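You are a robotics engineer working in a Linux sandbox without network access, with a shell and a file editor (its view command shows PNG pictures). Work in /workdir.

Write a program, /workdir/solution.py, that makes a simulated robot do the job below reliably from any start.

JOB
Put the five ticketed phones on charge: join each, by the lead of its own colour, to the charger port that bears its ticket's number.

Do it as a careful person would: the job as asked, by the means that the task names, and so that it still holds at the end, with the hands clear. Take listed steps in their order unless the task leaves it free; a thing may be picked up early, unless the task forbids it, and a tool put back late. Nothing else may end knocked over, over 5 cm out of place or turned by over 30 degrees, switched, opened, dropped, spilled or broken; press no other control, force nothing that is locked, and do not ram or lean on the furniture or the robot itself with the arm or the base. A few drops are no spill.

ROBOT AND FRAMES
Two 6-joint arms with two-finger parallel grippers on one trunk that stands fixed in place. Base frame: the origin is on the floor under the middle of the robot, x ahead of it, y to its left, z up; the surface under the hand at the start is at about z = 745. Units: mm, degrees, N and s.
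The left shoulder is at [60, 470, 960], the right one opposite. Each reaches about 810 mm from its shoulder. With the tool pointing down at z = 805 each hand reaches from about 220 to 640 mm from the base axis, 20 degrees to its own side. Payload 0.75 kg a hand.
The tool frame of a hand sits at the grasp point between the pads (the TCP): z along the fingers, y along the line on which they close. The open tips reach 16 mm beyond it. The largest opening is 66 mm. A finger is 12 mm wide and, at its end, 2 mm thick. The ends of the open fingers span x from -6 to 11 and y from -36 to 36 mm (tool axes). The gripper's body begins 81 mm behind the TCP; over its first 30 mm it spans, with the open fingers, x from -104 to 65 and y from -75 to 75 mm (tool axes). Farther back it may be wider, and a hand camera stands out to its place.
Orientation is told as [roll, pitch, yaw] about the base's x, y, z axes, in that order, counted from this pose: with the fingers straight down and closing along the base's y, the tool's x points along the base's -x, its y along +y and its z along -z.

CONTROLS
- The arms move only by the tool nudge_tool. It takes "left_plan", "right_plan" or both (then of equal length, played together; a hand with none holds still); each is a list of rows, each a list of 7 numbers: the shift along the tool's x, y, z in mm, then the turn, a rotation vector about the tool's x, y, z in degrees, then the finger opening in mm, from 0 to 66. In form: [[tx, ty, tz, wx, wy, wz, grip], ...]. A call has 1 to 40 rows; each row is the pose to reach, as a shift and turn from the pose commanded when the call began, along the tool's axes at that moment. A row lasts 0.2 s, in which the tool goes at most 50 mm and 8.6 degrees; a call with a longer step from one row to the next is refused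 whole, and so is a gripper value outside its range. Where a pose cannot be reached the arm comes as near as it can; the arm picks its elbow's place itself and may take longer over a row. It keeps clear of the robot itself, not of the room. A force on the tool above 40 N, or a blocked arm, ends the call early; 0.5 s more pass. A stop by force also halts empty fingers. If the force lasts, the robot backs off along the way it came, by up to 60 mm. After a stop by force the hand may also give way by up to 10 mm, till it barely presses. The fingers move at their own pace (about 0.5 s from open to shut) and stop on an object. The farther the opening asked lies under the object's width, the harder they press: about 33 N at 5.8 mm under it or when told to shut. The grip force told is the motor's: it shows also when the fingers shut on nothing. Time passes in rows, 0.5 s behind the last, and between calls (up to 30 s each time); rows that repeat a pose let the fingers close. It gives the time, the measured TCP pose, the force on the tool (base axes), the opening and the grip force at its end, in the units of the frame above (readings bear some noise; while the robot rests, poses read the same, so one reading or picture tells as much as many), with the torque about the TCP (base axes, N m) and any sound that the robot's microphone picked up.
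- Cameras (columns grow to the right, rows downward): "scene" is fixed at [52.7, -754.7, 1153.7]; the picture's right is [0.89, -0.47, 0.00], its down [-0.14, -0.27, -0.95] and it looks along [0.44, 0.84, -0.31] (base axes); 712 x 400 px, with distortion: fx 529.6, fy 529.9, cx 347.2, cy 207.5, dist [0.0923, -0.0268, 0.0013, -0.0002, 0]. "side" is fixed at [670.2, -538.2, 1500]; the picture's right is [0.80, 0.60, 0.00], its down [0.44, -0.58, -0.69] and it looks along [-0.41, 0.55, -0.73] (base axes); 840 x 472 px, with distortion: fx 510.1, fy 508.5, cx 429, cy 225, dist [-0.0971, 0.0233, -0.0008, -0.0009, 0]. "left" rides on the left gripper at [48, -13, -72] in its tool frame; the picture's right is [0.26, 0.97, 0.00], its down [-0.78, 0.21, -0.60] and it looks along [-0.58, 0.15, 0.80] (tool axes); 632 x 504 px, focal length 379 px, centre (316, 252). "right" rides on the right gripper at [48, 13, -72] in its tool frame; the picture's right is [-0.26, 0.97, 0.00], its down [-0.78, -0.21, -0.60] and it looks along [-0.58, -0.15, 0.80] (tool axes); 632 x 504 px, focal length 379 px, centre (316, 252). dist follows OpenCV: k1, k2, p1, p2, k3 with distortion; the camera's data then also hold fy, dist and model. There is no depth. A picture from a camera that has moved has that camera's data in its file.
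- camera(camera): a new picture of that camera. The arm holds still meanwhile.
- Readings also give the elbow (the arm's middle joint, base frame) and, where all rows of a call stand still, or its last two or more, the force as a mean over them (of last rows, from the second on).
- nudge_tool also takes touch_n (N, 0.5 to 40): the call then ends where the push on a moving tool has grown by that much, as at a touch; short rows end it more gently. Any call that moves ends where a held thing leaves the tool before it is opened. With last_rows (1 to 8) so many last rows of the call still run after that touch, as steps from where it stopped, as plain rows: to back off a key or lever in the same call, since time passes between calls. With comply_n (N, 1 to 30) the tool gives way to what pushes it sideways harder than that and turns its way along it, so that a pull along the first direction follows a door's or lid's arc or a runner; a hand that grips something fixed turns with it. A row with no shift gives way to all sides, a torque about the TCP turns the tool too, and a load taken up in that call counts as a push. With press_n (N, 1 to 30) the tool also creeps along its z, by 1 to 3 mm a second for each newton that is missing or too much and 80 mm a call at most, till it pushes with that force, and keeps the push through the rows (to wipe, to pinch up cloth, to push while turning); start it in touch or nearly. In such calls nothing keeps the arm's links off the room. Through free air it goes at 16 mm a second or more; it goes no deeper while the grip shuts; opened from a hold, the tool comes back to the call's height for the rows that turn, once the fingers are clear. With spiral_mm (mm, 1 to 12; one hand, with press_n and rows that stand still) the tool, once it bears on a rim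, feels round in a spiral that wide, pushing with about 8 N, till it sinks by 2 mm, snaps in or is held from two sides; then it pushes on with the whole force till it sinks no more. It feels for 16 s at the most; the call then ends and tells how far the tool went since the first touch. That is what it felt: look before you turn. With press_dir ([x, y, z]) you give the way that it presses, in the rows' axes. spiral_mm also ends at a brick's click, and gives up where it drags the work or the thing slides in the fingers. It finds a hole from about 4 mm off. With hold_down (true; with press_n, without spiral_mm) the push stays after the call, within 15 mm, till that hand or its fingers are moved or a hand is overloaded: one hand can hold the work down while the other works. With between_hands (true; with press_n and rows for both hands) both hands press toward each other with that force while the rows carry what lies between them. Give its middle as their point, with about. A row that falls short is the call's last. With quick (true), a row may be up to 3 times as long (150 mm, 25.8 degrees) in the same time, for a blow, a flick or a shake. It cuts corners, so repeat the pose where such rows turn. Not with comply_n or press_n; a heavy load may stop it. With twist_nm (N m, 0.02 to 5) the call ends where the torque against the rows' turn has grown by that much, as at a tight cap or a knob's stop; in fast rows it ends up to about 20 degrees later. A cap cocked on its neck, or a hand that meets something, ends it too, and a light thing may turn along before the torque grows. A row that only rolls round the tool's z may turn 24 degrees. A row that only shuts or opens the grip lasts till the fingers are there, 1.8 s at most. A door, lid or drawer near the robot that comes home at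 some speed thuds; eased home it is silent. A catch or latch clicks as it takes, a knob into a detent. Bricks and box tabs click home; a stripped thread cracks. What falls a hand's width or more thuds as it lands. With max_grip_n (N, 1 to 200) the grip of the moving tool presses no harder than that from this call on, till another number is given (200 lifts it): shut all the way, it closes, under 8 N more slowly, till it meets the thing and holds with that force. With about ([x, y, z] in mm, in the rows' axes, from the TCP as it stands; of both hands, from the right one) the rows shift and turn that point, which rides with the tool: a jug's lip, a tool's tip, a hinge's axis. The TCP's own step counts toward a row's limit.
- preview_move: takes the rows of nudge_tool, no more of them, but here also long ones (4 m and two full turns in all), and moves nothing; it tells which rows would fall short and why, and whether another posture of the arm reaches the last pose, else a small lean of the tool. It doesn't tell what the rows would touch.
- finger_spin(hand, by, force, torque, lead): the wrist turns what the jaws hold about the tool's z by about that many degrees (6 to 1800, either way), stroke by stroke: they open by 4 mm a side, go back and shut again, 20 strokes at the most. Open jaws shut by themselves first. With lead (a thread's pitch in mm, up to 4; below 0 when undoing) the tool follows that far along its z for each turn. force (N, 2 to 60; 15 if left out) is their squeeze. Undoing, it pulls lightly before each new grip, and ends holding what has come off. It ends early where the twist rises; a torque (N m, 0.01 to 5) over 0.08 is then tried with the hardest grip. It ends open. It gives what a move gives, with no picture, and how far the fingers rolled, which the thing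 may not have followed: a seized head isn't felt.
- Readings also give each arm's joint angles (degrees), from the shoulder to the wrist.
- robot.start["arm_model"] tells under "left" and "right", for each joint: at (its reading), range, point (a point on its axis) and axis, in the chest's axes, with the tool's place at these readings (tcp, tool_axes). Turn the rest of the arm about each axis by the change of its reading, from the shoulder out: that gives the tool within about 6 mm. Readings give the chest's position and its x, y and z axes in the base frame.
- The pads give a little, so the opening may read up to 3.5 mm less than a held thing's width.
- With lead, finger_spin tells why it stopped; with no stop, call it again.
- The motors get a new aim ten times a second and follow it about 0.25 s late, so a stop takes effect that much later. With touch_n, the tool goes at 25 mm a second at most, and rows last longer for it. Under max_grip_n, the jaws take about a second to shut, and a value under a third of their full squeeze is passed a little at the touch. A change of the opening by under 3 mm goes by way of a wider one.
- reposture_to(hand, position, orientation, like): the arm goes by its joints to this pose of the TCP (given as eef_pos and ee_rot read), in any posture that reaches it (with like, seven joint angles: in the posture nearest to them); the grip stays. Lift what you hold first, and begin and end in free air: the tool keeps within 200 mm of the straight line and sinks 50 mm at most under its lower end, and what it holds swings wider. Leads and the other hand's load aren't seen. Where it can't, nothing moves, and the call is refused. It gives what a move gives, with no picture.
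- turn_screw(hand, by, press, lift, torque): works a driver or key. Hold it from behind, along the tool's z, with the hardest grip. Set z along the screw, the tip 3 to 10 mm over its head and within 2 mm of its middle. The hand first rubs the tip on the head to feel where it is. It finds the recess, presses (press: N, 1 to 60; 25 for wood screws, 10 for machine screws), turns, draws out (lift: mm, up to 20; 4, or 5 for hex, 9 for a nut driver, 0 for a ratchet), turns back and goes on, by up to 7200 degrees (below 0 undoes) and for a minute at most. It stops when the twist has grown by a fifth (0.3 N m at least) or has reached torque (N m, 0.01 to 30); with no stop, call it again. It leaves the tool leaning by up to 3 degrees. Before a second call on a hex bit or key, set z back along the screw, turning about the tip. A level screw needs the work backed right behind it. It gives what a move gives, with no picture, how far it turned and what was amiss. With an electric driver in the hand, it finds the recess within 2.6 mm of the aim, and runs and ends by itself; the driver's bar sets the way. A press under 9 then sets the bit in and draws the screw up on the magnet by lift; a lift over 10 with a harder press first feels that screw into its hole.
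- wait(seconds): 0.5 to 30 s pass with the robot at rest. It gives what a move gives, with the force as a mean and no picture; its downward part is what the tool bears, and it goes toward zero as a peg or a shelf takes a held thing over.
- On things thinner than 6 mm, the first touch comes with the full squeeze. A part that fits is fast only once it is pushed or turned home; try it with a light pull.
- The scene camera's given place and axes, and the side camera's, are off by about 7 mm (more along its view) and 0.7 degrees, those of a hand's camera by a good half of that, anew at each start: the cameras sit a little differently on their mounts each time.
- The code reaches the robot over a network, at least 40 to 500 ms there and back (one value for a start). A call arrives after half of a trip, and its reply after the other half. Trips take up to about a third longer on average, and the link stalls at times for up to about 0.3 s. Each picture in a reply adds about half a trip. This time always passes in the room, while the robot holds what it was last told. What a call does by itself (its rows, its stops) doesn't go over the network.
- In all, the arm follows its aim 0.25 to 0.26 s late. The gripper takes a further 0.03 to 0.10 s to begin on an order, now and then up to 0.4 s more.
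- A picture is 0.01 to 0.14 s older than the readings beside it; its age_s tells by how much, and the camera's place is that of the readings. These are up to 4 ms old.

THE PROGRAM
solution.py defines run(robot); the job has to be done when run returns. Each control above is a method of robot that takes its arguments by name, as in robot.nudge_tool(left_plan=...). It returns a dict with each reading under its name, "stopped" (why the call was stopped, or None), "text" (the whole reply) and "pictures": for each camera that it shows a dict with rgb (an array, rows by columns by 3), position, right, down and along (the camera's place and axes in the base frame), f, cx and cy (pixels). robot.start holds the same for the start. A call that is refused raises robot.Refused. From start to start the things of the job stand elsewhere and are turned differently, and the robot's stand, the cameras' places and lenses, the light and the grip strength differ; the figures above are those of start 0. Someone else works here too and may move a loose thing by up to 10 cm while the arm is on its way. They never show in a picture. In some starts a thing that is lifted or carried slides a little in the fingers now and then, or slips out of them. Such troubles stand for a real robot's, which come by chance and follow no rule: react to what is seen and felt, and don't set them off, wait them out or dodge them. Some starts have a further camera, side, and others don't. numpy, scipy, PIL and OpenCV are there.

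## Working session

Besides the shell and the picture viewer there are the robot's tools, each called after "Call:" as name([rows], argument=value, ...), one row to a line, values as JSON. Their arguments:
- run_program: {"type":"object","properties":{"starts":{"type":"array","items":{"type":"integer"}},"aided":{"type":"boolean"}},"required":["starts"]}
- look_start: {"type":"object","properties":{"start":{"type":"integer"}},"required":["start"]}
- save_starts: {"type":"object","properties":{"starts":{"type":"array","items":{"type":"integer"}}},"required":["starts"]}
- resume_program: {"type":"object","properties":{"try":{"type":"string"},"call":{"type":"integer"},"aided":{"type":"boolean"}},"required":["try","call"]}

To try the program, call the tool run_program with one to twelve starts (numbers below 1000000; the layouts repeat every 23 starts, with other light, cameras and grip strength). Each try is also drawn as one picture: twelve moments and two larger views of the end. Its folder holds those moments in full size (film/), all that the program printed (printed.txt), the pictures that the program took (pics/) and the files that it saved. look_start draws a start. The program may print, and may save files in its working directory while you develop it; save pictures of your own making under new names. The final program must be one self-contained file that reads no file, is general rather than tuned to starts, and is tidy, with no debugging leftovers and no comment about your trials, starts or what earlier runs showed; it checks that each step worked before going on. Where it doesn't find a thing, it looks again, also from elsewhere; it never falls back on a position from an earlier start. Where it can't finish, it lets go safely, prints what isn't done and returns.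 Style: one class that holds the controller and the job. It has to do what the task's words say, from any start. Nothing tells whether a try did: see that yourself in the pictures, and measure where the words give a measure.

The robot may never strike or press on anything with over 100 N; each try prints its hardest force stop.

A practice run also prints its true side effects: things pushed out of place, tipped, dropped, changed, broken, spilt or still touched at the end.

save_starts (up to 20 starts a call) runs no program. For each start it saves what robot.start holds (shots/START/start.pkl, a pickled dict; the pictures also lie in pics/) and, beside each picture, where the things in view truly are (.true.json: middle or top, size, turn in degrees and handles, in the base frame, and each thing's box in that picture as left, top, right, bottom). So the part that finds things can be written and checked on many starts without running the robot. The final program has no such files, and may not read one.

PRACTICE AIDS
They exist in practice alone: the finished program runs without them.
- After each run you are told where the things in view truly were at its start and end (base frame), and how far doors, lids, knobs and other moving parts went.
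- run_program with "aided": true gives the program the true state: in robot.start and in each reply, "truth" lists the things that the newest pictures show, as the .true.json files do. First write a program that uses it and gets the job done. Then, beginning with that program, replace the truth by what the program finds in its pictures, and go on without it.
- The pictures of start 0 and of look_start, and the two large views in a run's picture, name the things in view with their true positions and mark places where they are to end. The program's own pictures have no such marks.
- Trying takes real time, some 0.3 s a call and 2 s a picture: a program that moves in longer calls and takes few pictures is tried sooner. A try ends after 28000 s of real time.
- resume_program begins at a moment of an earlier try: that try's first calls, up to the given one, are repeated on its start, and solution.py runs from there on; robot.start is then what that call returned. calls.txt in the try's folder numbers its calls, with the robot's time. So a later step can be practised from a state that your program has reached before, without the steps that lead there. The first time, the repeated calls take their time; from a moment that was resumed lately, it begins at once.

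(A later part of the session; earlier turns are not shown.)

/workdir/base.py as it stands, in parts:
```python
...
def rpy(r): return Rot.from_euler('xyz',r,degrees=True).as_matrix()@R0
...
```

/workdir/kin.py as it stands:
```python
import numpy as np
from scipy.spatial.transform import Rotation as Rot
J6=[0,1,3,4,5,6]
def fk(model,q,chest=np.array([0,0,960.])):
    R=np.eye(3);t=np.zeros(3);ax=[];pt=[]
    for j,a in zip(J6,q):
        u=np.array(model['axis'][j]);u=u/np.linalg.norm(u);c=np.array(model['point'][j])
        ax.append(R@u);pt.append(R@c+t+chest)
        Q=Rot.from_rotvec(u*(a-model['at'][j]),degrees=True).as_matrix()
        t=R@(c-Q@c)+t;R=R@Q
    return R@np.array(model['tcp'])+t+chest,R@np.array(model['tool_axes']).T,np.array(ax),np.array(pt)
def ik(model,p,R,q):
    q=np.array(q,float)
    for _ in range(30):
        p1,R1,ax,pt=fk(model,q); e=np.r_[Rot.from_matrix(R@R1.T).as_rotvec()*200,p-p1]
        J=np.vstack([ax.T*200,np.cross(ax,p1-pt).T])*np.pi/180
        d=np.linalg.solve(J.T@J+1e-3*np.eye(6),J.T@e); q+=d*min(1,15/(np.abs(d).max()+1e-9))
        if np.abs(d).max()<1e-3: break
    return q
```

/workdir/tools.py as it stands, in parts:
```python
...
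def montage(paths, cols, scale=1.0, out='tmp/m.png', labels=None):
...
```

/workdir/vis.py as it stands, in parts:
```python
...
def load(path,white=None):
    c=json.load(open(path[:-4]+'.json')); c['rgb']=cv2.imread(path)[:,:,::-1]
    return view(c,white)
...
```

View /workdir/start0/pics/000_side.png

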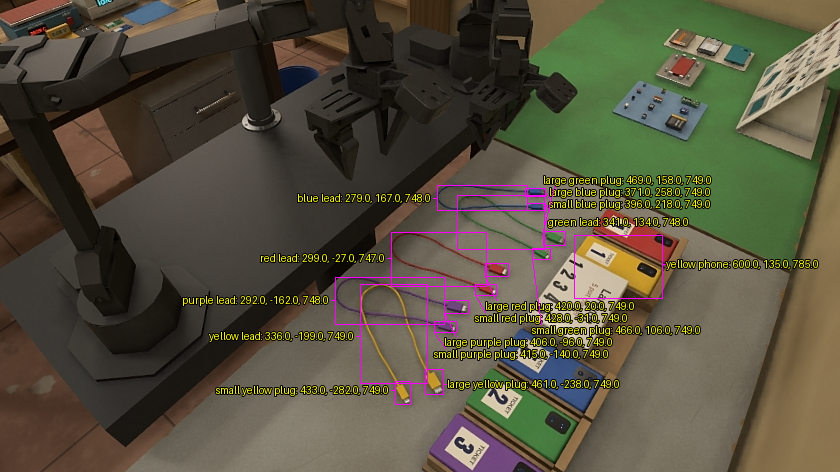

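```bash
cd /workdir && ls runs runs/008_start2 runs/008_start2/pics && cat solution.py | tail -22 && cat runs/008_start2/notes.txt | tail -14 | cut -c1-220 && cat err0.py
```

```text
runs:
003_start7
004_start0
005_start2
005_start4
006_start2
007_start2
008_start2

runs/008_start2:
calls.txt
film
film.png
log.pkl
notes.txt
pics
printed.txt
solution.py

runs/008_start2/pics:
000_left.json
000_left.png
000_right.json
000_right.png
000_scene.json
000_scene.png
000_side.json
000_side.png
003_left.json
003_left.png
007_left.json
007_left.png
010_left.json
010_left.png
014_left.json
014_left.png
017_left.json
017_left.png
021_left.json
021_left.png
024_left.json
024_left.png
028_left.json
028_left.png
031_left.json
031_left.png
035_left.json
035_left.png
038_left.json
038_left.png
042_left.json
042_left.png
045_left.json
045_left.png
049_left.json
049_left.png
052_left.json
052_left.png
055_left.json
055_left.png
057_left.json
057_left.png
060_left.json
060_left.png
062_left.json
062_left.png
065_left.json
065_left.png
067_left.json
067_left.png
070_left.json
070_left.png
072_left.json
072_left.png
075_left.json
075_left.png
077_left.json
077_left.png
        print(*a,file=open('notes.txt','a'))
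    def pic(s,h):
        rep=s.r.camera(camera=h)
        if 'truth' in rep: s.truth={t['name']:t for t in rep['truth']}
        return rep['pictures'][h]
def run(robot):
    b=Base(robot)
    T={t['name']:t for t in robot.start['truth']}
    def pic(h):
        c=b.pic(h); b.rec('pic',{**b.last,'cam':{k:v for k,v in c.items() if k!='rgb'}})
    b.go('right',[330,-330,1020],rpy([0,0,0]))
    h='left'
    R=rpy([0,-30,0]); p=np.array([465,100,825.])
    b.go(h,p,R,hold=2); pic(h)
    for d in ([-25,0,0],[25,0,0],[0,25,0],[0,-25,0],[0,0,25],[0,0,-25],[-25,25,0],[20,-25,0]):
        b.go(h,p+d,R); b.go(h,p,R,hold=2); pic(h)
    for w in ([10,-30,0],[-10,-30,0],[0,-20,0],[0,-40,0],[0,-30,10],[0,-30,-10]):
        b.go(h,p,rpy(w)); b.go(h,p,R,hold=2); pic(h)
    for name in ('large green plug','small green plug'):
        t=T[name]; a=t['yaw']+90; c=np.array(t['centre'])
        for pitch,da,dist in ((0,0,40),(10,40,35),(-20,-50,30),(-30,0,25),(-10,70,40)):
            R=rpy([0,pitch,a+da]); b.go(h,c+[0,0,dist+15]+R[:,0]*-10,R,hold=2); pic(h)
 left t 39.9 cmd [465. 100. 825.] [  0. -30.  10.] err [-0.4  2.8  0.1] [0.  0.2 0.2] F [-2.1, 2.3, 0.7] w 65.7 None []
 left t 41.4 cmd [465. 100. 825.] [  0. -30.   0.] err [-1.9 -1.8 -8.5] [ 0.5  0.4 -0. ] F [1.4, -2.4, -1.6] w 65.7 None []
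 left t 43.0 cmd [465. 100. 825.] [ -0. -30. -10.] err [-1.4 -1.5 -7.7] [ 0.6  0.8 -0.2] F [1.6, -1.9, -1.5] w 65.7 None []
 left t 44.5 cmd [465. 100. 825.] [  0. -30.   0.] err [-0.5  2.5  0.6] [ 0.3  0.1 -0. ] F [-1.5, 1.9, 1.5] w 65.7 None []
 left t 47.0 cmd [428.7 200.2 804. ] [ 0.  0. 13.] err [ 1.3 -2.  -7.4] [0.2 0.5 0.2] F [2.3, -1.9, -1.9] w 65.7 None []
 left t 49.7 cmd [424.9 205.9 797.3] [ 0. 10. 53.] err [-0.4 -3.2 -3.4] [ 0.4  0.5 -0.7] F [2.1, -2.0, -0.1] w 65.7 None []
 left t 54.1 cmd [426.5 192.3 797.4] [  0. -20. -37.] err [ 0.3 -1.  -4.2] [-0.3  0.8  0.5] F [1.2, -1.8, -1.7] w 65.7 None []
 left t 57.3 cmd [427.4 199.9 794. ] [ -0. -30.  13.] err [-1.   1.3  1.3] [-0.2  0.1  0.2] F [-2.3, 1.6, 0.5] w 65.7 None []
 left t 61.1 cmd [420.2 207.8 805.7] [  0. -10.  83.] err [-3.  -2.4  1.2] [ 0.2  0.1 -0.3] F [-0.8, 0.6, 1.2] w 65.7 None []
 left t 64.8 cmd [439.7 150.2 804. ] [ 0.  0. 13.] err [-1.6 -0.1  1.4] [0.2 0.3 0.2] F [-2.0, 1.1, 0.3] w 65.7 None []
 left t 67.6 cmd [435.9 155.9 797.3] [ 0. 10. 53.] err [ 0.8 -4.4  2.2] [-0.2  0.3 -0.5] F [1.1, -1.5, -0.1] w 65.7 None []
 left t 72.0 cmd [437.5 142.3 797.4] [  0. -20. -37.] err [ 1.2  1.  -6.3] [-0.1  0.8  0.9] F [1.1, -1.4, -1.9] w 65.7 None []
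 left t 75.1 cmd [438.4 149.9 794. ] [ -0. -30.  13.] err [-0.2  1.9  1.3] [0.1 0.4 0.2] F [-2.2, 2.0, 1.0] w 65.7 None []
 left t 78.8 cmd [431.2 157.8 805.7] [  0. -10.  83.] err [-1.9 -1.8  1.5] [-0.  -0.  -0.4] F [-2.0, 3.5, 0.9] w 65.7 None []
from vis import *; from kin import *; import pickle; from base import rpy
G,D=pickle.load(open('tmp/fit1.pkl','rb'))
np.set_printoptions(suppress=True,linewidth=170,precision=2)
for run,st in (('005_start2',2),('005_start4',4)):
    L=[l[1] for l in pickle.load(open(f'runs/{run}/log.pkl','rb')) if l[0]=='pic']; S=pickle.load(open(f'shots/{st}/start.pkl','rb'))
    for h,LL in (('left',L[:18]),('right',L[22:40])):
        DD=[d for d in D if run in d[0] and h in d[0]]; LL=[{**S,'cam':S['pictures'][h]}]+LL
        rows=[];ys=[];Ws=[];M=S['arm_model'][h];fe=[];qs=[]
        for (f,w,o,r),l in zip(DD,LL):
            if len(r.i)<60: continue
            c=l['cam']; Rc=np.array([c['right'],c['down'],c['along']]).T; pc=np.array(c['position'])
            q=np.array(l[h+'_joint angles'])[J6]; p,R,ax,pt=fk(M,q); fe.append(p-l[h+'_eef_pos']);qs.append(q)
            e=np.r_[Rot.from_matrix(r.R@Rc.T).as_rotvec(),r.p+o-pc]
            Jq=np.vstack([ax.T,np.cross(ax,pc-pt).T])*np.pi/180
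            Jm=np.zeros((6,6));Jm[:3,:3]=Rc*np.pi/180;Jm[3:,3:]=R
            ms=[(0.5*(pt[1]+pt[2]),0.8,1),(0.5*(pt[2]+pt[4]),0.8,2),(pt[5],0.9,5)]
            tau=np.array([sum(m*9.8e-3*np.cross(cm-pt[j],[0,0,-1])@ax[j] for cm,m,k in ms if k>=j) for j in range(6)])
            T=np.zeros((6,6));T[:3,:3]=r.R.T;T[3:,3:]=np.eye(3)
            cov=np.linalg.inv(T.T@r.H@T)*0.5+np.diag([np.radians(.15)**2]*3+[0.7**2]*3)
            rows.append(np.c_[Jq,Jm,Jq*tau]);ys.append(e);Ws.append(np.linalg.cholesky(np.linalg.inv(cov)).T)
        for name,sig in (('off+mount',[3]*6+[.4]*3+[4]*3+[1e-4]*6),('+sag',[3]*6+[.4]*3+[4]*3+[1]*6)):
            A=np.vstack([W@r for W,r in zip(Ws,rows)]+[np.diag(1/np.array(sig))]);y=np.r_[np.concatenate([W@e for W,e in zip(Ws,ys)]),np.zeros(18)]
            x=np.linalg.lstsq(A,y,rcond=None)[0]; res=np.array([e-r@x for r,e in zip(rows,ys)]);res[:,:3]*=57.3
            print(run,h,name,x,'\n     rms',res.std(0))
        if h=='left' and st==2: print(np.c_[res,qs]); 
        print('fk err',np.abs(fe).max(0))
```

```bash
cd /workdir && python -c "
from tools import *
import glob
fs=sorted(glob.glob('runs/008_start2/pics/*_left.png'))[-10:]
montage(fs,4,0.62,labels=[f[-12:-9] for f in fs])
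"
```

```text
(no output)
```

View /workdir/tmp/m.png

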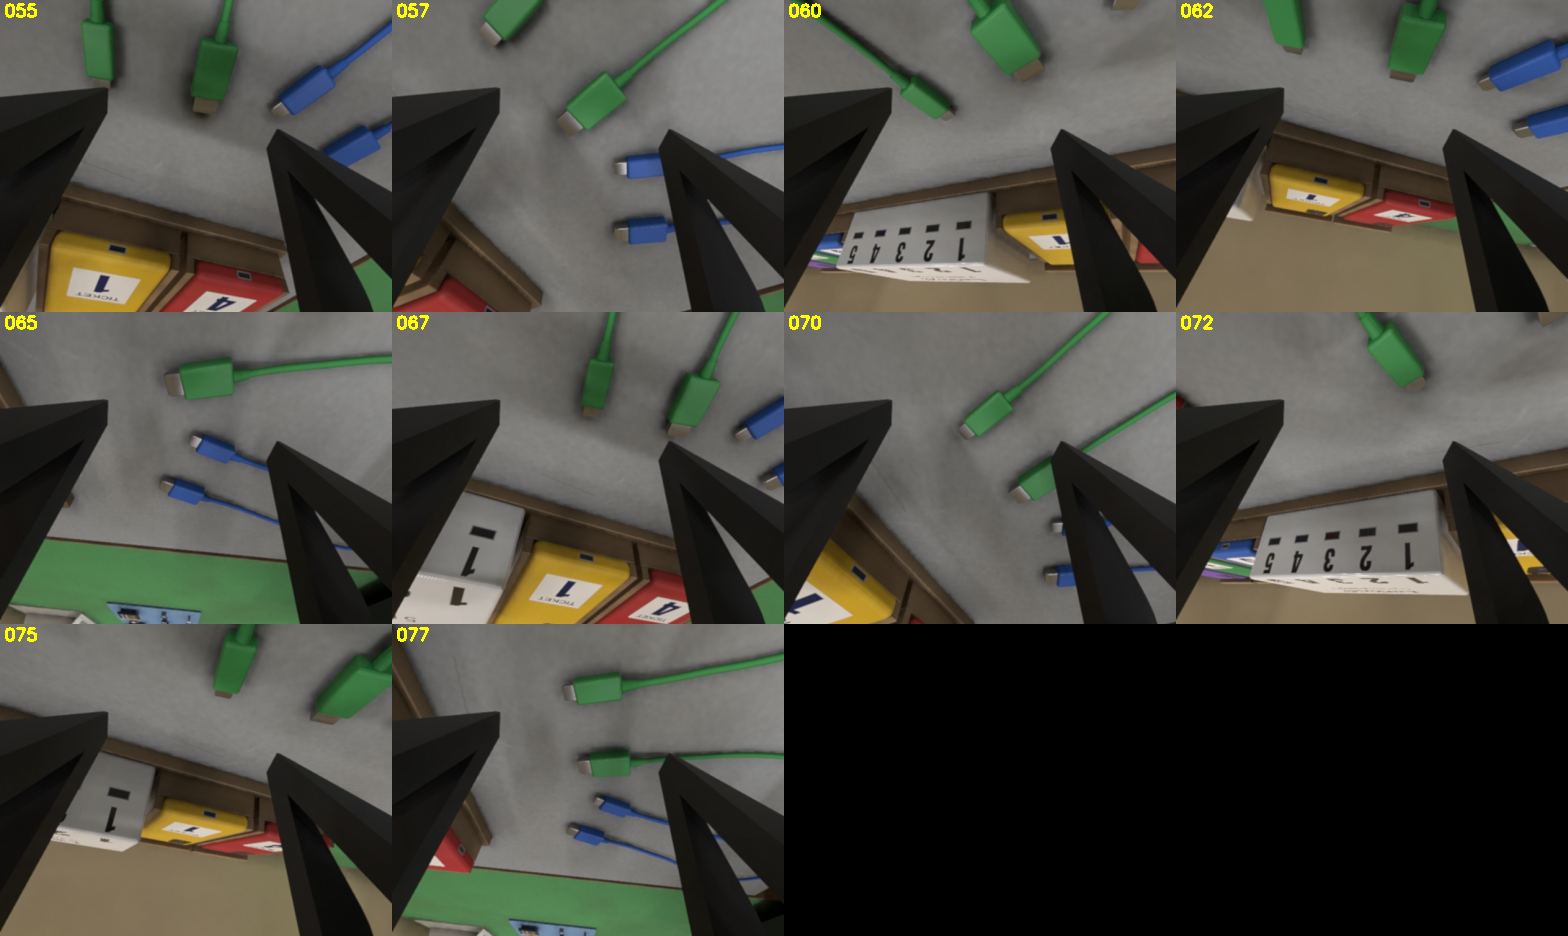

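```bash
cd /workdir && cat runs/008_start2/pics/055_left.json && cat > k0.py <<'E'
import pickle,numpy as np
from kin import *; from base import rpy
np.set_printoptions(suppress=True,linewidth=170,precision=2)
S=pickle.load(open('shots/2/start.pkl','rb')); print(S['arm_model']['left']); print([k for k in S])
for run,st in (('005_start2',2),('005_start4',4),('007_start2',2),('008_start2',2)):
  S=pickle.load(open(f'shots/{st}/start.pkl','rb'))
  L=pickle.load(open(f'runs/{run}/log.pkl','rb'))
  for h in ('left','right'):
    M=S['arm_model'][h];E=[];T=[];fe=[];seen=set()
    for tag,r,cmd in L:
        if tag=='pic' or tuple(cmd[h][0]) in seen: continue
        seen.add(tuple(cmd[h][0]))
        q0=np.array(r[h+'_joint angles'])[J6]; q=ik(M,np.array(r[h+'_eef_pos']),rpy(r[h+'_ee_rot']),q0); qc=ik(M,*cmd[h],q); p,R,ax,pt=fk(M,q)
        tau=ax@np.array(r[h+'_torque'])+np.cross(ax,p-pt)@np.array(r[h+'_wrist_force'])/1000
        if np.abs(q-qc).max()<3: E.append(q-qc);T.append(tau);fe.append(q-q0)
    if len(E)<8: continue
    E=np.array(E);T=np.array(T)
    print(run,h,len(E),'K Nm/deg',np.array([np.polyfit(E[:,j],T[:,j],1) for j in range(6)]).T,'corr',np.array([np.corrcoef(E[:,j],T[:,j])[0,1] for j in range(6)]),'\n q-q0',np.mean(fe,0),np.std(fe,0),'range',np.percentile(E,[10,90],axis=0).ravel())
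E
python k0.py
```

```text
{"position": [385.7, 174.7, 869.6], "right": [-0.4693, 0.883, 0.0058], "down": [0.7136, 0.3754, 0.5915], "along": [0.5201, 0.2818, -0.8062], "f": 379.0, "cx": 316.0, "cy": 252.0, "age_s": 0.05}{'at': [50.6, 9.86, 0.0, 78.89, 0.05, 92.57, 50.38], 'range': [[-175.0, 175.0], [-104.0, 70.0], [0.0, 0.0], [2.0, 178.0], [-175.0, 175.0], [-105.0, 126.0], [-175.0, 175.0]], 'point': [[60.0, 470.0, -48.0], [60.0, 470.0, 0.0], [60.0, 470.0, 0.0], [129.8, 385.0, 285.4], [256.8, 230.5, 289.7], [320.2, 153.2, 291.9], [318.6, 155.0, 187.2]], 'axis': [[0.0, 0.0, -1.0], [0.7727, 0.6347, 0.0], [0.0, 0.0, 0.0], [0.7727, 0.6347, 0.0], [-0.6346, 0.7726, -0.0219], [0.7728, 0.6347, -0.0008], [0.0151, -0.0172, 0.9997]], 'slides': [False, False, False, False, False, False, False], 'tcp': [317.3, 156.6, 92.2], 'tool_axes': [[-0.9999, 0.003, 0.0144], [0.0032, 0.9998, 0.0171], [-0.0143, 0.0172, -0.9998]]}
['stopped', 'text', 'time', 'left_eef_pos', 'left_ee_rot', 'left_wrist_force', 'left_torque', 'left_gripper_width', 'left_grip_force', 'left_joint angles', 'left_elbow', 'right_eef_pos', 'right_ee_rot', 'right_wrist_force', 'right_torque', 'right_gripper_width', 'right_grip_force', 'right_joint angles', 'right_elbow', 'chest position', 'chest axes', 'pictures', 'arm_model']
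005_start2 left 20 K Nm/deg [[ 0.93 -0.15  0.93  0.    0.37  0.01]
 [-0.06  0.18  0.33  0.02  0.03  0.01]] corr [ 0.36 -0.34  0.64  0.02  0.21  0.22] 
 q-q0 [ 0.   -0.02 -0.   -0.    0.01  0.01] [0.04 0.04 0.05 0.11 0.05 0.1 ] range [-0.21 -0.5  -0.81  0.1  -0.15 -0.77  0.23  1.11  0.22  0.79  0.46  0.19]
005_start2 right 19 K Nm/deg [[ 0.19  0.18  0.64 -0.01  0.36  0.03]
 [-0.1   0.11  0.34  0.    0.14  0.  ]] corr [ 0.16  0.38  0.45 -0.05  0.27  0.57] 
 q-q0 [-0.01  0.01 -0.03 -0.    0.    0.01] [0.03 0.04 0.06 0.11 0.07 0.12] range [-0.2  -0.52 -0.7   0.   -0.24 -1.    0.36  0.83  0.53  0.48  0.57  0.21]
005_start4 left 19 K Nm/deg [[ 1.36  0.17  1.16 -0.01  0.85  0.02]
 [-0.18  0.05  0.16 -0.03 -0.01  0.  ]] corr [ 0.59  0.39  0.61 -0.03  0.5   0.39] 
 q-q0 [ 0.    0.   -0.01  0.01 -0.01  0.01] [0.04 0.04 0.06 0.05 0.06 0.07] range [-0.15 -0.53 -0.57  0.02 -0.18 -0.81  0.23  1.01  0.34  0.93  0.41  0.03]
005_start4 right 19 K Nm/deg [[ 0.33  0.07  1.09  0.    0.38  0.02]
 [ 0.03  0.17  0.34  0.05  0.08 -0.  ]] corr [0.26 0.17 0.83 0.01 0.21 0.39] 
 q-q0 [-0.    0.    0.02 -0.04 -0.02  0.06] [0.03 0.05 0.05 0.21 0.06 0.2 ] range [-0.28 -0.54 -0.8  -0.11 -0.18 -0.74  0.23  1.18  0.52  0.59  0.46  0.28]
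007_start2 left 28 K Nm/deg [[-0.08  0.13  1.2  -0.41 -0.73  0.02]
 [-0.15  0.15  0.1   0.04  0.05  0.01]] corr [-0.07  0.27  0.88 -0.46 -0.2   0.24] 
 q-q0 [-0.    0.01  0.    0.02  0.   -0.01] [0.04 0.03 0.04 0.05 0.05 0.06] range [-0.24 -0.49 -0.61 -0.01 -0.09 -0.2   0.26  1.29  0.68  0.25  0.17  0.37]
008_start2 left 20 K Nm/deg [[ 0.05  0.    1.2   0.02 -0.72  0.02]
 [-0.04  0.16  0.34  0.02  0.2   0.  ]] corr [ 0.04  0.    0.89  0.04 -0.42  0.3 ] 
 q-q0 [ 0.01  0.01 -0.01 -0.01  0.02  0.01] [0.04 0.04 0.05 0.06 0.06 0.07] range [-0.23 -0.5  -0.94 -0.01 -0.13 -0.5   0.25  1.25  0.63  0.61  0.56  0.24]
```

```bash
mkdir -p /workdir/src && cd /workdir && cat > src/a_head.py <<'E'
"""Joins each ticketed phone, by the lead of its colour, to the charger port of its number.

Lengths are in mm. Places are told in the rack's frame: its origin lies on the table under the
middle of the charger's front, x points into the ports, y to the left and z up. A plug's frame
lies where its nose leaves its body, with x along the nose. Poses are 4 x 4 matrices.
"""
import itertools
from types import SimpleNamespace

import cv2
import numpy as np
from scipy.optimize import linear_sum_assignment
from scipy.spatial.transform import Rotation

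DEG = np.pi / 180

# The rack: five phone bays beside a charger with five ports.
BAYS = (-310, -220, -130, 130, 220)
PORTS = (-62, -31, 0, 31, 62)
HOLE_HEIGHT = 40.0
CHARGER = ((1, -80, 0), (108, 80, 67))

# The plugs: the body's length, width and height, and the nose's.
PLUGS = {
    "large": SimpleNamespace(body=(23.0, 17.0, 9.0), nose=(12.0, 12.0, 4.5)),
    "small": SimpleNamespace(body=(22.0, 12.0, 8.0), nose=(8.0, 8.3, 2.5)),
}
PLUG_ROUNDING = 1.2
SLEEVE = (10.0, 6.0, 6.0)

# The arms: the joints that move, and the band of command that friction swallows in each.
JOINTS = [0, 1, 3, 4, 5, 6]
PLAY_MIDDLE = np.array([0.0, -0.4, 0.08, -0.2, -0.1, 0.1]) * DEG
PLAY_WIDTH = np.array([0.5, 1.6, 1.2, 0.35, 0.25, 0.6]) * DEG
FINGERTIP = np.array([[9.3, 0, 16.4], [-0.4, 0, 16.4]])

# What is estimated for each arm, and how far each part may lie off at first.
OFFSETS, MOUNT, RACK, SLACK = slice(0, 6), slice(6, 12), slice(12, 16), slice(16, 22)
SLACK_SPREAD = np.array([0.25 * DEG] * 3 + [0.8] * 3)
FIRST_SPREAD = np.r_[[2.5 * DEG] * 6, [0.3 * DEG] * 3, [3.5] * 3, 25, 90, 5, 1.5 * DEG, SLACK_SPREAD]

# Picture channels in which edges are sought, and the classes of a picture's pixels.
LOW, HIGH, WARMTH, CHROMA, TINT = range(5)
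DARK, GREY, WOOD, PAINT, OTHER = range(5)


def frame(turn=(0, 0, 0), shift=(0, 0, 0)):
    """The pose of a rotation vector (radians) and a shift."""
    pose = np.eye(4)
    pose[:3, :3] = cv2.Rodrigues(np.array(turn, float))[0]
    pose[:3, 3] = shift
    return pose


def twist(pose):
    """A pose's rotation vector and shift, in one row."""
    return np.r_[Rotation.from_matrix(pose[:3, :3]).as_rotvec(), pose[:3, 3]]


def nudged(pose, change):
    return pose @ frame(change[:3], change[3:])


def shifted(pose, shift):
    return frame(shift=shift) @ pose


def inverse(pose):
    return np.linalg.inv(pose)


def carry(pose, points):
    return np.asarray(points, float) @ pose[:3, :3].T + pose[:3, 3]


def hand_pose(place, roll=0.0, pitch=0.0, yaw=0.0):
    """A tool pose, with the angles (degrees) counted from the fingers pointing straight down."""
    pose = frame(shift=place)
    pose[:3, :3] = Rotation.from_euler("xyz", [roll, pitch, yaw], degrees=True).as_matrix() * [-1, 1, -1]
    return pose


def heading(pose):
    return np.arctan2(pose[1, 0], pose[0, 0])


def unit(vectors):
    return vectors / (np.linalg.norm(vectors, axis=-1, keepdims=True) + 1e-9)


def project(view, camera, points):
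    local = (points - camera[:3, 3]) @ camera[:3, :3]
    return local[..., :2] / np.maximum(local[..., 2:], 1.0) * view.focal + view.centre


def sample(image, pixels, outside=0):
    """The image's values at a two-dimensional array of pixels."""
    way = cv2.INTER_NEAREST if image.dtype == np.uint8 else cv2.INTER_LINEAR
    return cv2.remap(image, np.clip(pixels, -9, 9999).astype(np.float32), None, way, borderValue=outside)


def blocked(eye, points, low, high):
    """Which points a box hides from the eye."""
    rays = points - eye
    rays[np.abs(rays) < 1e-6] = 1e-6
    near, far = (np.array(low) - eye) / rays, (np.array(high) - eye) / rays
    enter, leave = np.minimum(near, far).min(1), np.maximum(near, far).max(1)
    return (enter < leave) & (enter < 0.999) & (leave > 0)


def slope(function, at, steps):
    """A function's value and its derivatives."""
    value = function(at)
    return value, np.array([(function(at + step) - value) / step.sum() for step in np.diag(steps)]).T


def edges_of(segments):
    """Points along straight edges.

    A segment is: its two ends, the side on which the channel's value is higher, the normal of the
    face that must be in sight, the channel, the number of points and the radius of its rounding.
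    """
    rows = []
    for start, end, higher, face, channel, count, radius in segments:
        start, span = np.array(start, float), np.subtract(end, start)
        rows += [(start + span * (k + 0.5) / count, unit(span), higher, face, channel, radius) for k in range(count)]
    names = ("point", "tangent", "higher", "face", "channel", "radius")
    return SimpleNamespace(**{name: np.array(column) for name, column in zip(names, zip(*rows))})


def rack_edges(eye, taken):
    """The rack's sharp edges as seen from the eye, without the holes in which a plug sits."""
    front, up, segments = (-1, 0, 0), (0, 0, 1), []

    def rectangle(middle, first, second, face, sign, channel, counts):
        middle, first, second = np.array([middle, first, second], float)
        for (along, across), count in zip(((first, second), (second, first)), counts):
            for side in (middle - across, middle + across):
                higher = sign * unit(side - middle)
                segments.append((side - 0.7 * along, side + 0.7 * along, higher, face, channel, count, 0))

    for y in set(PORTS) - taken:
        rectangle((0, y, HOLE_HEIGHT), (0, 6.74, 0), (0, 0, 2.94), front, 1, LOW, (4, 2))
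    for y in set(BAYS) - taken:
        rectangle((0, y, HOLE_HEIGHT), (0, 4.64, 0), (0, 0, 1.64), front, 1, HIGH, (4, 2))
    for y in BAYS:
        rectangle((41.4, y, 47), (0, 21.22, 0), (23.33, 0, 0), up, -1, LOW, (5, 5))
    for y, side in itertools.product(BAYS, (-1, 1)):
        segments.append(((4.16, y + side * 10, 36.97), (4.16, y + side * 30, 36.97), (1, 0, 1), front, CHROMA, 4, 2.9))
        if y + side * 90 in BAYS:
            gap = y + side * 42.32
            segments.append(((4.54, gap, 17), (4.54, gap, 31), (0, -side, 0), front, HIGH, 3, 0))
    for side in (-1, 1):
        if eye[1] * side < 78:
            y = side * 79.93
            segments.append(((3.2, y, 19), (3.2, y, 45), (0, -side, 0), front, LOW, 5, 3.1))
            segments.append(((10, y, 66.85), (100, y, 66.85), (0, -side, 0), up, LOW, 6, 3.1))
    segments.append(((3.06, -76, 15.7), (3.06, 76, 15.7), (1, 0, 1), front, LOW, 16, 3.1))
    segments.append(((106.9, -76, 66.85), (106.9, 76, 66.85), (-1, 0, -1), up, LOW, 8, 3.1))
    segments.append(((0.67, -350, 0.48), (0.67, 260, 0.48), (1, 0, 1), front, WARMTH, 60, 0))
    edges = edges_of(segments)
    edges.shown = (np.sum(unit(eye - edges.point) * edges.face, 1) > 0.15) & ~blocked(eye, edges.point, *CHARGER)
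    return edges


def rack_patches():
    """Points on the rack's faces, and the class of colour that each shows."""
    patches = []
    for y in BAYS:
        patches += [(x, y + side, 47, PAINT) for x in (8, 75, 95) for side in (-25, 0, 25)]
        patches += [(x, y + side, 47, PAINT) for x in (22, 40, 58) for side in (-29, 29)]
        patches += [(x, y + side, 47, GREY) for x in (22, 40, 58) for side in (-17, 17)]
        for z, kind in ((40, PAINT), (27, WOOD), (15, WOOD)):
            patches += [(0, y + side, z, kind) for side in (-25, -12, 12, 25)]
    for y in np.linspace(-77, 77, 11):
        patches += [(1, y, 18, GREY), (1, y, 29, GREY), (100, y, 68, GREY), (45, y, 68, GREY)]
    for y in PORTS:
        patches += [(0, y + side, 40, DARK if abs(side) < 5 else GREY) for side in (-11, -4, 0, 4, 11)]
    for y in np.linspace(-340, 250, 40):
        patches += [(-1, y, 5, WOOD), (-7, y, 0, GREY)]
    patches = np.array(patches)
    return patches[:, :3], patches[:, 3].astype(int)


def finger_edges(width):
    """The outline of the open fingers, in the tool's frame."""
    segments = []
    for side in (-1, 1):
        for start, end, higher, count in (((7.8, 0.03, 16.49), (1.2, -0.1, 16.2), (0, -1, 0.3), 8),
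                                          ((-2.72, 0.54, 10), (-17.28, 4.59, -30), (-1, -1, 0), 16),
                                          ((10.15, 3.89, 12), (15.05, 14.35, -12.3), (1, 0.3, 0.8), 16)):
            start, end = np.add([start, end], (0, width / 2, 0)) * (1, side, 1)
            segments.append((start, end, np.multiply(higher, (1, side, 1)), (0, 0, 0), HIGH, count, 0))
    edges = edges_of(segments)
    edges.shown = np.ones(len(edges.point), bool)
    return edges


def plug_edges(eye, size):
    """The outline of a plug's coloured body as seen from the eye, in the plug's frame."""
    length, nose = size.body[0], np.array(size.nose)
    middle, half = np.array([-length / 2, 0, 0]), np.array(size.body) / 2 - PLUG_ROUNDING
    segments = []
    for along, first, second in ((0, 1, 2), (1, 2, 0), (2, 0, 1)):
        span = np.eye(3)[along] * half[along]
        for signs in itertools.product((-1, 1), repeat=2):
            out = np.zeros(3)
            out[[first, second]] = signs
            corner = middle + out * half
            facing = (eye - corner) * out
            if facing[first] * facing[second] < 0:
                segments.append((corner - span, corner + span, -out, out, TINT, int(half[along] * 1.2), PLUG_ROUNDING))
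    edges = edges_of(segments)
    rim = edges.point + unit(edges.face) * PLUG_ROUNDING
    sleeve = np.array(SLEEVE) * (1, 0.75, 0.75)
    edges.shown = ~blocked(eye, rim, nose * (0, -0.55, -0.55), nose * (1, 0.55, 0.55))
    for start in (rim + unit(rim - eye) * 30, rim):
        edges.shown &= ~blocked(eye, start, (-length - 30, -sleeve[1], -sleeve[2]), (-length, sleeve[1], sleeve[2]))
    return edges
E
cat > src/b_arm.py <<'E'


class ChargingJob:
    """The controller of both arms, their sight, and the job."""

    def __init__(self, robot):
        self.robot = robot
        self.arms = [self.new_arm("left", 1), self.new_arm("right", -1)]
        self.random = np.random.default_rng(0)
        self.hues = []
        self.taken = set()

    # ------------------------------------------------------------------ the arms

    def new_arm(self, name, side):
        start = self.robot.start
        model, chest = start["arm_model"][name], frame(shift=start["chest position"])
        chest[:3, :3] = Rotation.from_matrix(np.transpose(start["chest axes"])).as_matrix()
        home = frame(shift=model["tcp"])
        home[:3, :3] = Rotation.from_matrix(np.transpose(model["tool_axes"])).as_matrix()
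        state = np.zeros(len(FIRST_SPREAD))
        state[RACK] = 525, 80, 745, 0
        arm = SimpleNamespace(
            name=name, side=side, home=chest @ home, rest=np.array(model["at"])[JOINTS] * DEG,
            axes=unit(np.array(model["axis"])[JOINTS]) @ chest[:3, :3].T,
            pivots=carry(chest, np.array(model["point"])[JOINTS]), limits=np.array(model["range"])[JOINTS].T * DEG,
            state=state, covariance=np.diag(FIRST_SPREAD ** 2), white=None, held=None, grip=66.0,
            play=np.zeros(6), play_width=PLAY_WIDTH.copy())
        arm.mount = inverse(arm.home) @ self.camera_reading(start["pictures"][name])
        arm.joints = arm.last_seen = arm.rest
        self.take_readings(arm, start)
        return arm

    @staticmethod
    def camera_reading(picture):
        pose = frame(shift=picture["position"])
        pose[:3, :3] = Rotation.from_matrix(np.transpose([picture[k] for k in ("right", "down", "along")])).as_matrix()
        return pose

    @staticmethod
    def forward(arm, joints):
        """The tool's pose in the base frame, and how it turns and shifts with each joint."""
        pose, axes, pivots = np.eye(4), [], []
        for axis, pivot, angle in zip(arm.axes, arm.pivots, joints - arm.rest):
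            axes.append(pose[:3, :3] @ axis)
            pivots.append(carry(pose, pivot))
            turn = frame(axis * angle)
            turn[:3, 3] = pivot - turn[:3, :3] @ pivot
            pose = pose @ turn
        pose = pose @ arm.home
        return pose, np.c_[axes, np.cross(axes, pose[:3, 3] - pivots)].T

    def backward(self, arm, goal, joints):
        """The joint angles near the given ones that put the tool at a pose in the base frame, and the miss."""
        weights = np.array([200, 200, 200, 1, 1, 1])
        for _ in range(40):
            pose, jacobian = self.forward(arm, joints)
            miss = np.r_[twist(goal @ inverse(pose))[:3], goal[:3, 3] - pose[:3, 3]] * weights
            if np.abs(miss).max() < 0.01:
                break
            jacobian = jacobian * weights[:, None]
            step = np.linalg.solve(jacobian.T @ jacobian + 20 * np.eye(6), jacobian.T @ miss)
            joints = joints + step / max(1, np.abs(step).max() / 0.3)
        return joints, np.linalg.norm(miss)

    def take_readings(self, arm, reply):
        reading = hand_pose(reply[arm.name + "_eef_pos"], *reply[arm.name + "_ee_rot"])
        arm.joints = self.backward(arm, reading, np.array(reply[arm.name + "_joint angles"])[JOINTS] * DEG)[0]
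        arm.width = reply[arm.name + "_gripper_width"]
        arm.force = np.array(reply[arm.name + "_wrist_force"])

    def tool(self, arm, state=None):
        """Where the tool truly is."""
        state = arm.state if state is None else state
        rack = frame((0, 0, state[RACK][3]), state[RACK][:3])
        return nudged(inverse(rack) @ self.forward(arm, arm.joints + state[OFFSETS])[0], state[SLACK])

    def mount(self, arm, state=None):
        """Where the camera truly sits on the tool."""
        return nudged(arm.mount, (arm.state if state is None else state)[MOUNT])

    def camera(self, arm, state=None):
        return self.tool(arm, state) @ self.mount(arm, state)

    def joints_for(self, arm, pose, near):
        """The joint readings at which the tool truly has a pose, or None if it is out of reach."""
        rack, offsets = frame((0, 0, arm.state[RACK][3]), arm.state[RACK][:3]), arm.state[OFFSETS]
        goal = rack @ pose @ inverse(nudged(np.eye(4), arm.state[SLACK]))
        joints, miss = self.backward(arm, goal, near + offsets)
        joints = joints - offsets
        inside = np.all((joints > arm.limits[0] + 1.5 * DEG) & (joints < arm.limits[1] - 1.5 * DEG))
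        return joints if miss < 0.5 and inside else None

    def route(self, arm, goals, stride, start=None):
        """Joint readings along straight lines through the goals, or None if they leave the arm's reach."""
        here, joints = start or (self.tool(arm), arm.joints)
        path = []
        for goal in goals:
            change = twist(inverse(here) @ goal)
            count = int(max(np.linalg.norm(change[3:]) / stride, np.linalg.norm(change[:3]) / (6 * DEG))) + 1
            for part in np.arange(1, count + 1) / count:
                joints = self.joints_for(arm, nudged(here, change * part), joints)
                if joints is None:
                    return None
                path.append(joints)
            here = goal
        return path

    def move(self, arm, *goals, stride=30.0, grip=None, **options):
        """Takes the tool through the goals; each joint is sent beyond its aim by what its friction swallows."""
        path = self.route(arm, goals, stride)
        if path is None:
            raise RuntimeError(f"the {arm.name} hand cannot reach that far")
        if grip is not None:
            arm.grip = float(grip)
        for first in range(0, len(path), 18):
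            reply = self.follow(arm, path[first:first + 18], options)
            if reply["stopped"]:
                break
        return reply

    def follow(self, arm, path, options):
        before, play_before = arm.joints, arm.play
        commands, joints, play = [before + PLAY_MIDDLE + play_before], before, play_before
        for aim in path:
            play = np.where(np.abs(aim - joints) > 0.025 * DEG, np.sign(aim - joints) * arm.play_width / 2, play)
            commands.append(aim + PLAY_MIDDLE + play)
            joints = aim
        poses = [self.forward(arm, command)[0] for command in commands]
        rows = []
        for last, pose in zip(poses, poses[1:]):
            change = twist(inverse(last) @ pose)
            count = int(max(np.linalg.norm(change[3:]) / 45, np.linalg.norm(change[:3]) / (8 * DEG))) + 1
            for part in np.arange(1, count + 1) / count:
                row = twist(inverse(poses[0]) @ nudged(last, change * part))
                rows.append([*row[3:].tolist(), *(row[:3] / DEG).tolist(), arm.grip])
        reply = self.nudge(arm, rows + rows[-1:], **options)
        arm.play = play
        return reply

    def nudge(self, arm, rows, **options):
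        reply = self.robot.nudge_tool(**{arm.name + "_plan": rows}, **options)
        for each in self.arms:
            self.take_readings(each, reply)
        return reply

    def set_grip(self, arm, width, **options):
        arm.grip = float(width)
        return self.nudge(arm, [[0, 0, 0, 0, 0, 0, arm.grip]] * 2, **options)
E
cat > src/c_sight.py <<'E'

    # ------------------------------------------------------------------ sight

    def new_view(self, arm, picture):
        """A picture with the table's grey made white, split into channels and classes of colour."""
        rgb = cv2.GaussianBlur(np.asarray(picture["rgb"], np.float32), (0, 0), 0.7)
        if arm.white is None:
            high, low = rgb.max(2), rgb.min(2)
            arm.white = np.median(rgb[(high > 70) & (high < 240) & (low > 0.78 * high)], 0)
        rgb /= arm.white
        hue, saturation, high = cv2.split(cv2.cvtColor(rgb, cv2.COLOR_RGB2HSV))
        chroma = saturation * high
        classes = np.full(hue.shape, OTHER, np.uint8)
        classes[(saturation < 0.15) & (high > 0.55)] = GREY
        classes[(np.abs(hue - 30) < 8) & (saturation > 0.25) & (saturation < 0.62) & (high > 0.25)] = WOOD
        brownish = (hue > 13) & (hue < 60) & ((hue < 38) | (saturation < 0.5))
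        classes[(saturation > 0.3) & (high > 0.3) & ~brownish] = PAINT
        classes[(high < 0.5) & (chroma < 0.09)] = DARK
        fingers = cv2.morphologyEx(np.uint8(classes == DARK), cv2.MORPH_OPEN, np.ones((25, 25)))
        channels = np.dstack([high - chroma, high, (rgb[..., 0] - rgb[..., 2]) * 1.5, chroma])
        return SimpleNamespace(focal=picture["f"], centre=np.array([picture["cx"], picture["cy"]]), hue=hue,
                               channels=list(cv2.split(channels)) + [None], classes=classes,
                               covered=cv2.dilate(fingers, np.ones((5, 5))), size=np.array(hue.shape[::-1]))

    def look(self, arm):
        """Takes a picture, and corrects the arm's estimate by what it shows of the rack."""
        picture = self.robot.camera(camera=arm.name)["pictures"][arm.name]
        arm.joints = self.backward(arm, self.camera_reading(picture) @ inverse(arm.mount), arm.joints)[0]
        view = self.new_view(arm, picture)
        self.age_estimate(arm)
        view.rack_points = self.sight_rack(arm, view)
        view.camera = self.camera(arm)
        return view

    def age_estimate(self, arm):
        """The slack of the joints is the less known, the farther they have moved."""
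        kept = np.ones(len(arm.state))
        kept[SLACK] = 0.97 * np.exp(-np.linalg.norm(arm.joints - arm.last_seen) / (70 * DEG))
        arm.state, arm.last_seen = arm.state * kept, arm.joints
        arm.covariance = arm.covariance * np.outer(kept, kept) + np.diag((1 - kept ** 2) * FIRST_SPREAD ** 2)

    @staticmethod
    def match_edges(view, camera, edges, reach, masked=True):
        """Seeks each edge point across its edge; gives the points, where they were found and the edges' normals."""
        outward = unit(np.cross(edges.tangent, edges.point - camera[:3, 3]))
        outward *= -np.sign(np.sum(outward * edges.higher, 1, keepdims=True))
        points = edges.point + outward * edges.radius[:, None]
        pixels = project(view, camera, points)
        normals = unit(project(view, camera, points + edges.tangent) - pixels)[:, ::-1] * (-1, 1)
        normals *= np.sign(np.sum((pixels - project(view, camera, points + outward)) * normals, 1, keepdims=True))
        shown = edges.shown & np.all((pixels > 4) & (pixels < view.size - 5), 1)
        shown &= (points - camera[:3, 3]) @ camera[:3, 2] > 20
        offsets = np.arange(-reach - 1.5, reach + 1.6, 0.5)
        lines = pixels[:, None] + offsets[:, None] * normals[:, None]
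        profiles = np.zeros(lines.shape[:2])
        for channel in set(edges.channel):
            profiles[edges.channel == channel] = sample(view.channels[channel], lines[edges.channel == channel])
        rise, offsets = profiles[:, 4:] - profiles[:, :-4], offsets[3:-3]
        best = np.argmax(rise[:, 1:-1] * (1 - 0.4 * (offsets / reach) ** 2), 1)
        left, peak, right = (rise[np.arange(len(rise)), best + k] for k in range(3))
        fraction = np.clip(0.5 * (left - right) / np.minimum(left - 2 * peak + right, -1e-6), -1, 1)
        hits = pixels + (offsets[best] + 0.5 * fraction)[:, None] * normals
        if masked:
            shown &= ~sample(view.covered, hits[:, None] + np.array([[-3], [0], [3]]) * normals[:, None]).any(1)
        found = shown & (peak > 0.07) & (peak >= np.maximum(left, right))
        return points[found], hits[found], normals[found], shown.sum()

    def fit_edges(self, view, camera_at, edges_from, prior, covariance, guess, reaches, masked=True):
        """Finds the parameters at which a model's edges lie on those of the picture."""
        information, spread = np.linalg.inv(covariance), np.sqrt(np.diag(covariance))
        result = SimpleNamespace(value=prior, covariance=covariance, agreeing=0, share=0.0)
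        for reach in reaches:
            camera = camera_at(guess)
            points, hits, normals, shown = self.match_edges(view, camera, edges_from(camera[:3, 3]), reach, masked)
            if len(points) < 8:
                return result
            for _ in range(2):
                misses, jacobian = slope(lambda value: np.sum((project(view, camera_at(value), points) - hits) * normals, 1),
                                         guess, spread * 1e-3)
                scale = 0.5 * reach
                weighted = jacobian.T / (1 + (misses / scale) ** 2) ** 2 / scale ** 2
                system = weighted @ jacobian + information
                guess = guess - np.linalg.solve(system, weighted @ misses + information @ (guess - prior))
        agreeing = np.sum(np.abs(misses) < 1.2)
        return SimpleNamespace(value=guess, covariance=np.linalg.inv(system), agreeing=agreeing, share=agreeing / shown)

    def sight_fingers(self, arm):
        """Finds where the camera sits on the hand, from the outline of the open fingers."""
        view = self.new_view(arm, self.robot.start["pictures"][arm.name])
        view.channels[HIGH] = np.minimum(view.channels[HIGH], 1.0)
        edges, smooth = finger_edges(arm.width), cv2.GaussianBlur(np.minimum(view.channels[HIGH], 0.6), (0, 0), 2)
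        shifts = np.array(list(itertools.product(range(-14, 15), range(-14, 15), range(-12, 13, 3))), float)
        points = edges.point - (shifts @ arm.mount[:3, :3].T)[:, None]
        across = unit(np.cross(edges.tangent, edges.point - arm.mount[:3, 3]))
        across *= np.sign(np.sum(across * edges.higher, 1, keepdims=True))
        contrast = sum(side * sample(smooth, project(view, arm.mount, points + side * across), 0.4) for side in (-1, 1))
        guess = arm.state.copy()
        guess[MOUNT][3:] = shifts[contrast.sum(1).argmax()]
        fit = self.fit_edges(view, lambda state: self.mount(arm, state), lambda eye: edges,
                             arm.state, arm.covariance, guess, (8, 5, 3, 2, 1.5), masked=False)
        if fit.share > 0.4:
            arm.state, arm.covariance = fit.value, fit.covariance
        return fit

    def sight_rack(self, arm, view):
        """Corrects the estimate by the rack's edges; gives the number of edge points that agree with it."""
        camera = self.camera(arm)
        _, jacobian = slope(lambda state: twist(inverse(camera) @ self.camera(arm, state)), arm.state, FIRST_SPREAD * 1e-3)
        doubt = jacobian @ arm.covariance @ jacobian.T
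        distance = np.hypot(camera[0, 3], camera[2, 3] - HOLE_HEIGHT)
        blur = view.focal * np.sqrt(np.trace(doubt[:3, :3]) + np.trace(doubt[3:, 3:]) / distance ** 2)
        guess, needed = arm.state, 12
        if blur > 15:
            guess = guess + arm.covariance @ jacobian.T @ np.linalg.solve(doubt, self.seek_rack(view, camera, doubt))
            needed = 80
        reaches = [reach for reach in (10, 7, 4, 3, 2, 2) if reach < max(4 * blur, 5)]
        fit = self.fit_edges(view, lambda state: self.camera(arm, state), lambda eye: rack_edges(eye, self.taken),
                             arm.state, arm.covariance, guess, reaches)
        if fit.agreeing < needed or fit.share < 0.45:
            return 0
        arm.state, arm.covariance = fit.value, fit.covariance
        return fit.agreeing

    def seek_rack(self, view, camera, doubt):
        """The change of the camera's pose at which the rack's colours best match the picture."""
        points, kinds = rack_patches()
        local = carry(inverse(camera), points)
        scores = [cv2.GaussianBlur(np.float32((view.classes == kind) * 2.0 - 0.7) * (1 - view.covered), (0, 0), 2)
                  for kind in range(OTHER)]
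        changes = self.random.multivariate_normal(np.zeros(6), doubt, 12000)
        for scatter in (0.3, 0.2, 0.12, 0.07, 0.04, 0.02, 0):
            seen = (local - changes[:, None, 3:]) @ Rotation.from_rotvec(changes[:, :3]).as_matrix()
            pixels = project(view, np.eye(4), seen)
            score = sum(sample(image, pixels[:, kinds == kind]).sum(1) for kind, image in enumerate(scores))
            score -= np.sum(changes @ np.linalg.inv(doubt) * changes, 1)
            best = changes[np.argsort(-score)[:60]]
            spread = np.cov(best.T) * 0.2 + np.diag([0.05] * 3 + [20] * 3) ** 2 * scatter ** 2
            changes = np.r_[best, best.repeat(40, 0) + self.random.multivariate_normal(np.zeros(6), spread, 2400)]
        return best[0]
E
cat > off.py <<'E'
import pickle,json,glob,cv2,numpy as np,time,sys
np.set_printoptions(suppress=True,linewidth=190,precision=2)
exec(''.join(open(f).read() for f in sorted(glob.glob('/workdir/src/[a-y]_*.py'))))
def getpic(path):
    c=json.load(open(path[:-4]+'.json')); c['rgb']=cv2.imread(path)[:,:,::-1]; return c
class Fake:
    def __init__(s,st): s.start=pickle.load(open(f'/workdir/shots/{st}/start.pkl','rb'))
    def camera(s,camera): return {'pictures':{camera:getpic(s.path)}}
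def replay(job,arm,path):
    job.robot.path=path; v=job.look(arm); v.path=path; return v
E
cat > t1.py <<'E'
from off import *
for run,st in (('005_start2',2),('005_start4',4),('008_start2',2)):
    job=ChargingJob(Fake(st))
    for arm in job.arms:
        f=job.sight_fingers(arm); print(run,arm.name,f.agreeing,f.share,arm.state[MOUNT])
        for p in sorted(glob.glob(f'runs/{run}/pics/*_{arm.name}.png'))[1:]:
            s0=arm.state.copy(); t=time.time(); v=replay(job,arm,p); d=twist(inverse(job.tool(arm,s0))@job.tool(arm))
            print(p[-13:],v.rack_points,d[:3]/DEG,d[3:],job.tool(arm)[:3,3].round(),round(time.time()-t,1))
        print(arm.state[:6]/DEG,arm.state[MOUNT],arm.state[RACK])
E
python t1.py | cut -c1-110 | awk 'NR<27 || NR>95'
```

```text
005_start2 left 56 0.7 [-0.    0.    0.    1.52 -2.85  7.49]
/003_left.png 0 [ 0. -0. -0.] [0. 0. 0.] [-166.  118.  252.] 2.7
/006_left.png 0 [ 0.  0. -0.] [ 0. -0. -0.] [-129.   24.  205.] 2.8
/008_left.png 0 [-0. -0. -0.] [0. 0. 0.] [-127.  -58.  175.] 2.9
/010_left.png 0 [ 0. -0. -0.] [0. 0. 0.] [-107.  119.  132.] 2.5
/013_left.png 0 [-0.  0. -0.] [-0.  0.  0.] [-86. 199. 104.] 2.5
/015_left.png 0 [-0. -0. -0.] [0. 0. 0.] [-57. 140.  76.] 2.4
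/018_left.png 0 [ 0. -0. -0.] [0. 0. 0.] [-35.  63.  68.] 2.1
/020_left.png 0 [-0. -0.  0.] [0. 0. 0.] [-55.  11.  67.] 2.2
/022_left.png 0 [ 0. -0. -0.] [-0.  0.  0.] [-66. -40.  65.] 2.8
/025_left.png 0 [ 0. -0. -0.] [-0.  0.  0.] [-77. -79.  76.] 2.7
/027_left.png 0 [-0.  0. -0.] [-0. -0.  0.] [-98. -52.  95.] 2.4
/029_left.png 0 [-0. -0.  0.] [ 0.  0. -0.] [-77.  20.  77.] 2.3
/032_left.png 0 [ 0. -0.  0.] [-0.  0. -0.] [-87.  39. 135.] 2.4
/034_left.png 0 [ 0. -0. -0.] [ 0.  0. -0.] [-43. 116. 111.] 2.3
/036_left.png 0 [ 0. -0.  0.] [-0.  0. -0.] [-142.   66.   62.] 2.3
/039_left.png 0 [ 0.  0. -0.] [-0.  0.  0.] [-125.  167.   52.] 2.1
/041_left.png 0 [0. 0. 0.] [-0.  0. -0.] [-125.  -29.   58.] 2.2
/044_left.png 0 [-0. -0.  0.] [ 0. -0.  0.] [-85.  37. 150.] 2.1
/046_left.png 0 [ 0.  0. -0.] [ 0. -0.  0.] [-85.  38. 149.] 1.8
/048_left.png 0 [ 0. -0. -0.] [0. 0. 0.] [-85.  39. 149.] 2.2
/051_left.png 0 [-0. -0.  0.] [-0.  0.  0.] [-85.  39. 150.] 1.6
/053_left.png 0 [ 0. -0.  0.] [0. 0. 0.] [-85.  39. 150.] 1.5
[0. 0. 0. 0. 0. 0.] [-0.    0.    0.    1.52 -2.85  7.49] [525.  80. 745.   0.]
005_start2 right 70 0.875 [ 0.    0.   -0.   -2.87  2.74  3.01]
057_right.png 0 [ 0.  0. -0.] [-0.  0.  0.] [-167. -282.  255.] 1.5
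[0. 0. 0. 0. 0. 0.] [-0.    0.01  0.    0.53  3.74 -1.31] [525.  80. 745.   0.]
008_start2 left 56 0.7 [-0.    0.    0.    1.52 -2.85  7.49]
/003_left.png 0 [-0. -0. -0.] [0. 0. 0.] [-62.  22.  81.] 2.3
/007_left.png 0 [-0.  0. -0.] [0. 0. 0.] [-61.  23.  81.] 2.3
/010_left.png 0 [-0. -0. -0.] [0. 0. 0.] [-60.  21.  72.] 2.5
/014_left.png 0 [ 0. -0. -0.] [-0.  0. -0.] [-60.  22.  83.] 1.9
/017_left.png 0 [ 0. -0. -0.] [-0.  0.  0.] [-60.  19.  72.] 2.2
/021_left.png 0 [-0. -0.  0.] [-0. -0. -0.] [-59.  19.  86.] 2.0
/024_left.png 0 [-0.  0. -0.] [-0.  0.  0.] [-63.  23.  69.] 2.3
/028_left.png 0 [-0. -0. -0.] [ 0. -0.  0.] [-63.  19.  82.] 2.3
/031_left.png 0 [ 0.  0. -0.] [-0.  0.  0.] [-60.  18.  71.] 2.4
/035_left.png 0 [ 0. -0. -0.] [-0.  0.  0.] [-61.  19.  73.] 2.1
/038_left.png 0 [-0.  0. -0.] [-0.  0.  0.] [-61.  22.  81.] 2.1
/042_left.png 0 [-0. -0. -0.] [ 0. -0.  0.] [-59.  21.  72.] 2.2
/045_left.png 0 [0. 0. 0.] [0. 0. 0.] [-64.  22.  72.] 2.1
/049_left.png 0 [ 0. -0.  0.] [-0.  0. -0.] [-62.  18.  72.] 2.1
/052_left.png 0 [ 0.  0. -0.] [0. 0. 0.] [-61.  22.  81.] 2.3
/055_left.png 0 [ 0. -0. -0.] [0. 0. 0.] [-95. 118.  52.] 1.9
/057_left.png 0 [ 0. -0. -0.] [ 0. -0.  0.] [-101.  123.   49.] 1.7
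/060_left.png 0 [-0. -0. -0.] [-0. -0.  0.] [-98. 111.  48.] 1.8
/062_left.png 0 [ 0. -0. -0.] [-0.  0.  0.] [-98. 121.  51.] 1.8
/065_left.png 0 [ 0. -0. -0.] [ 0. -0.  0.] [-108.  126.   62.] 2.2
/067_left.png 0 [ 0. -0.  0.] [ 0.  0. -0.] [-87.  70.  60.] 2.2
/070_left.png 0 [ 0. -0. -0.] [-0. -0. -0.] [-89.  72.  54.] 1.7
/072_left.png 0 [0. 0. 0.] [0. 0. 0.] [-87.  63.  47.] 2.1
/075_left.png 0 [-0.  0.  0.] [-0.  0.  0.] [-87.  72.  51.] 1.8
/077_left.png 0 [-0. -0. -0.] [ 0. -0.  0.] [-96.  76.  62.] 2.0
[0. 0. 0. 0. 0. 0.] [-0.    0.    0.    1.52 -2.85  7.49] [525.  80. 745.   0.]
008_start2 right 70 0.875 [ 0.    0.   -0.   -2.87  2.74  3.01]
[0. 0. 0. 0. 0. 0.] [ 0.    0.   -0.   -2.87  2.74  3.01] [525.  80. 745.   0.]
```

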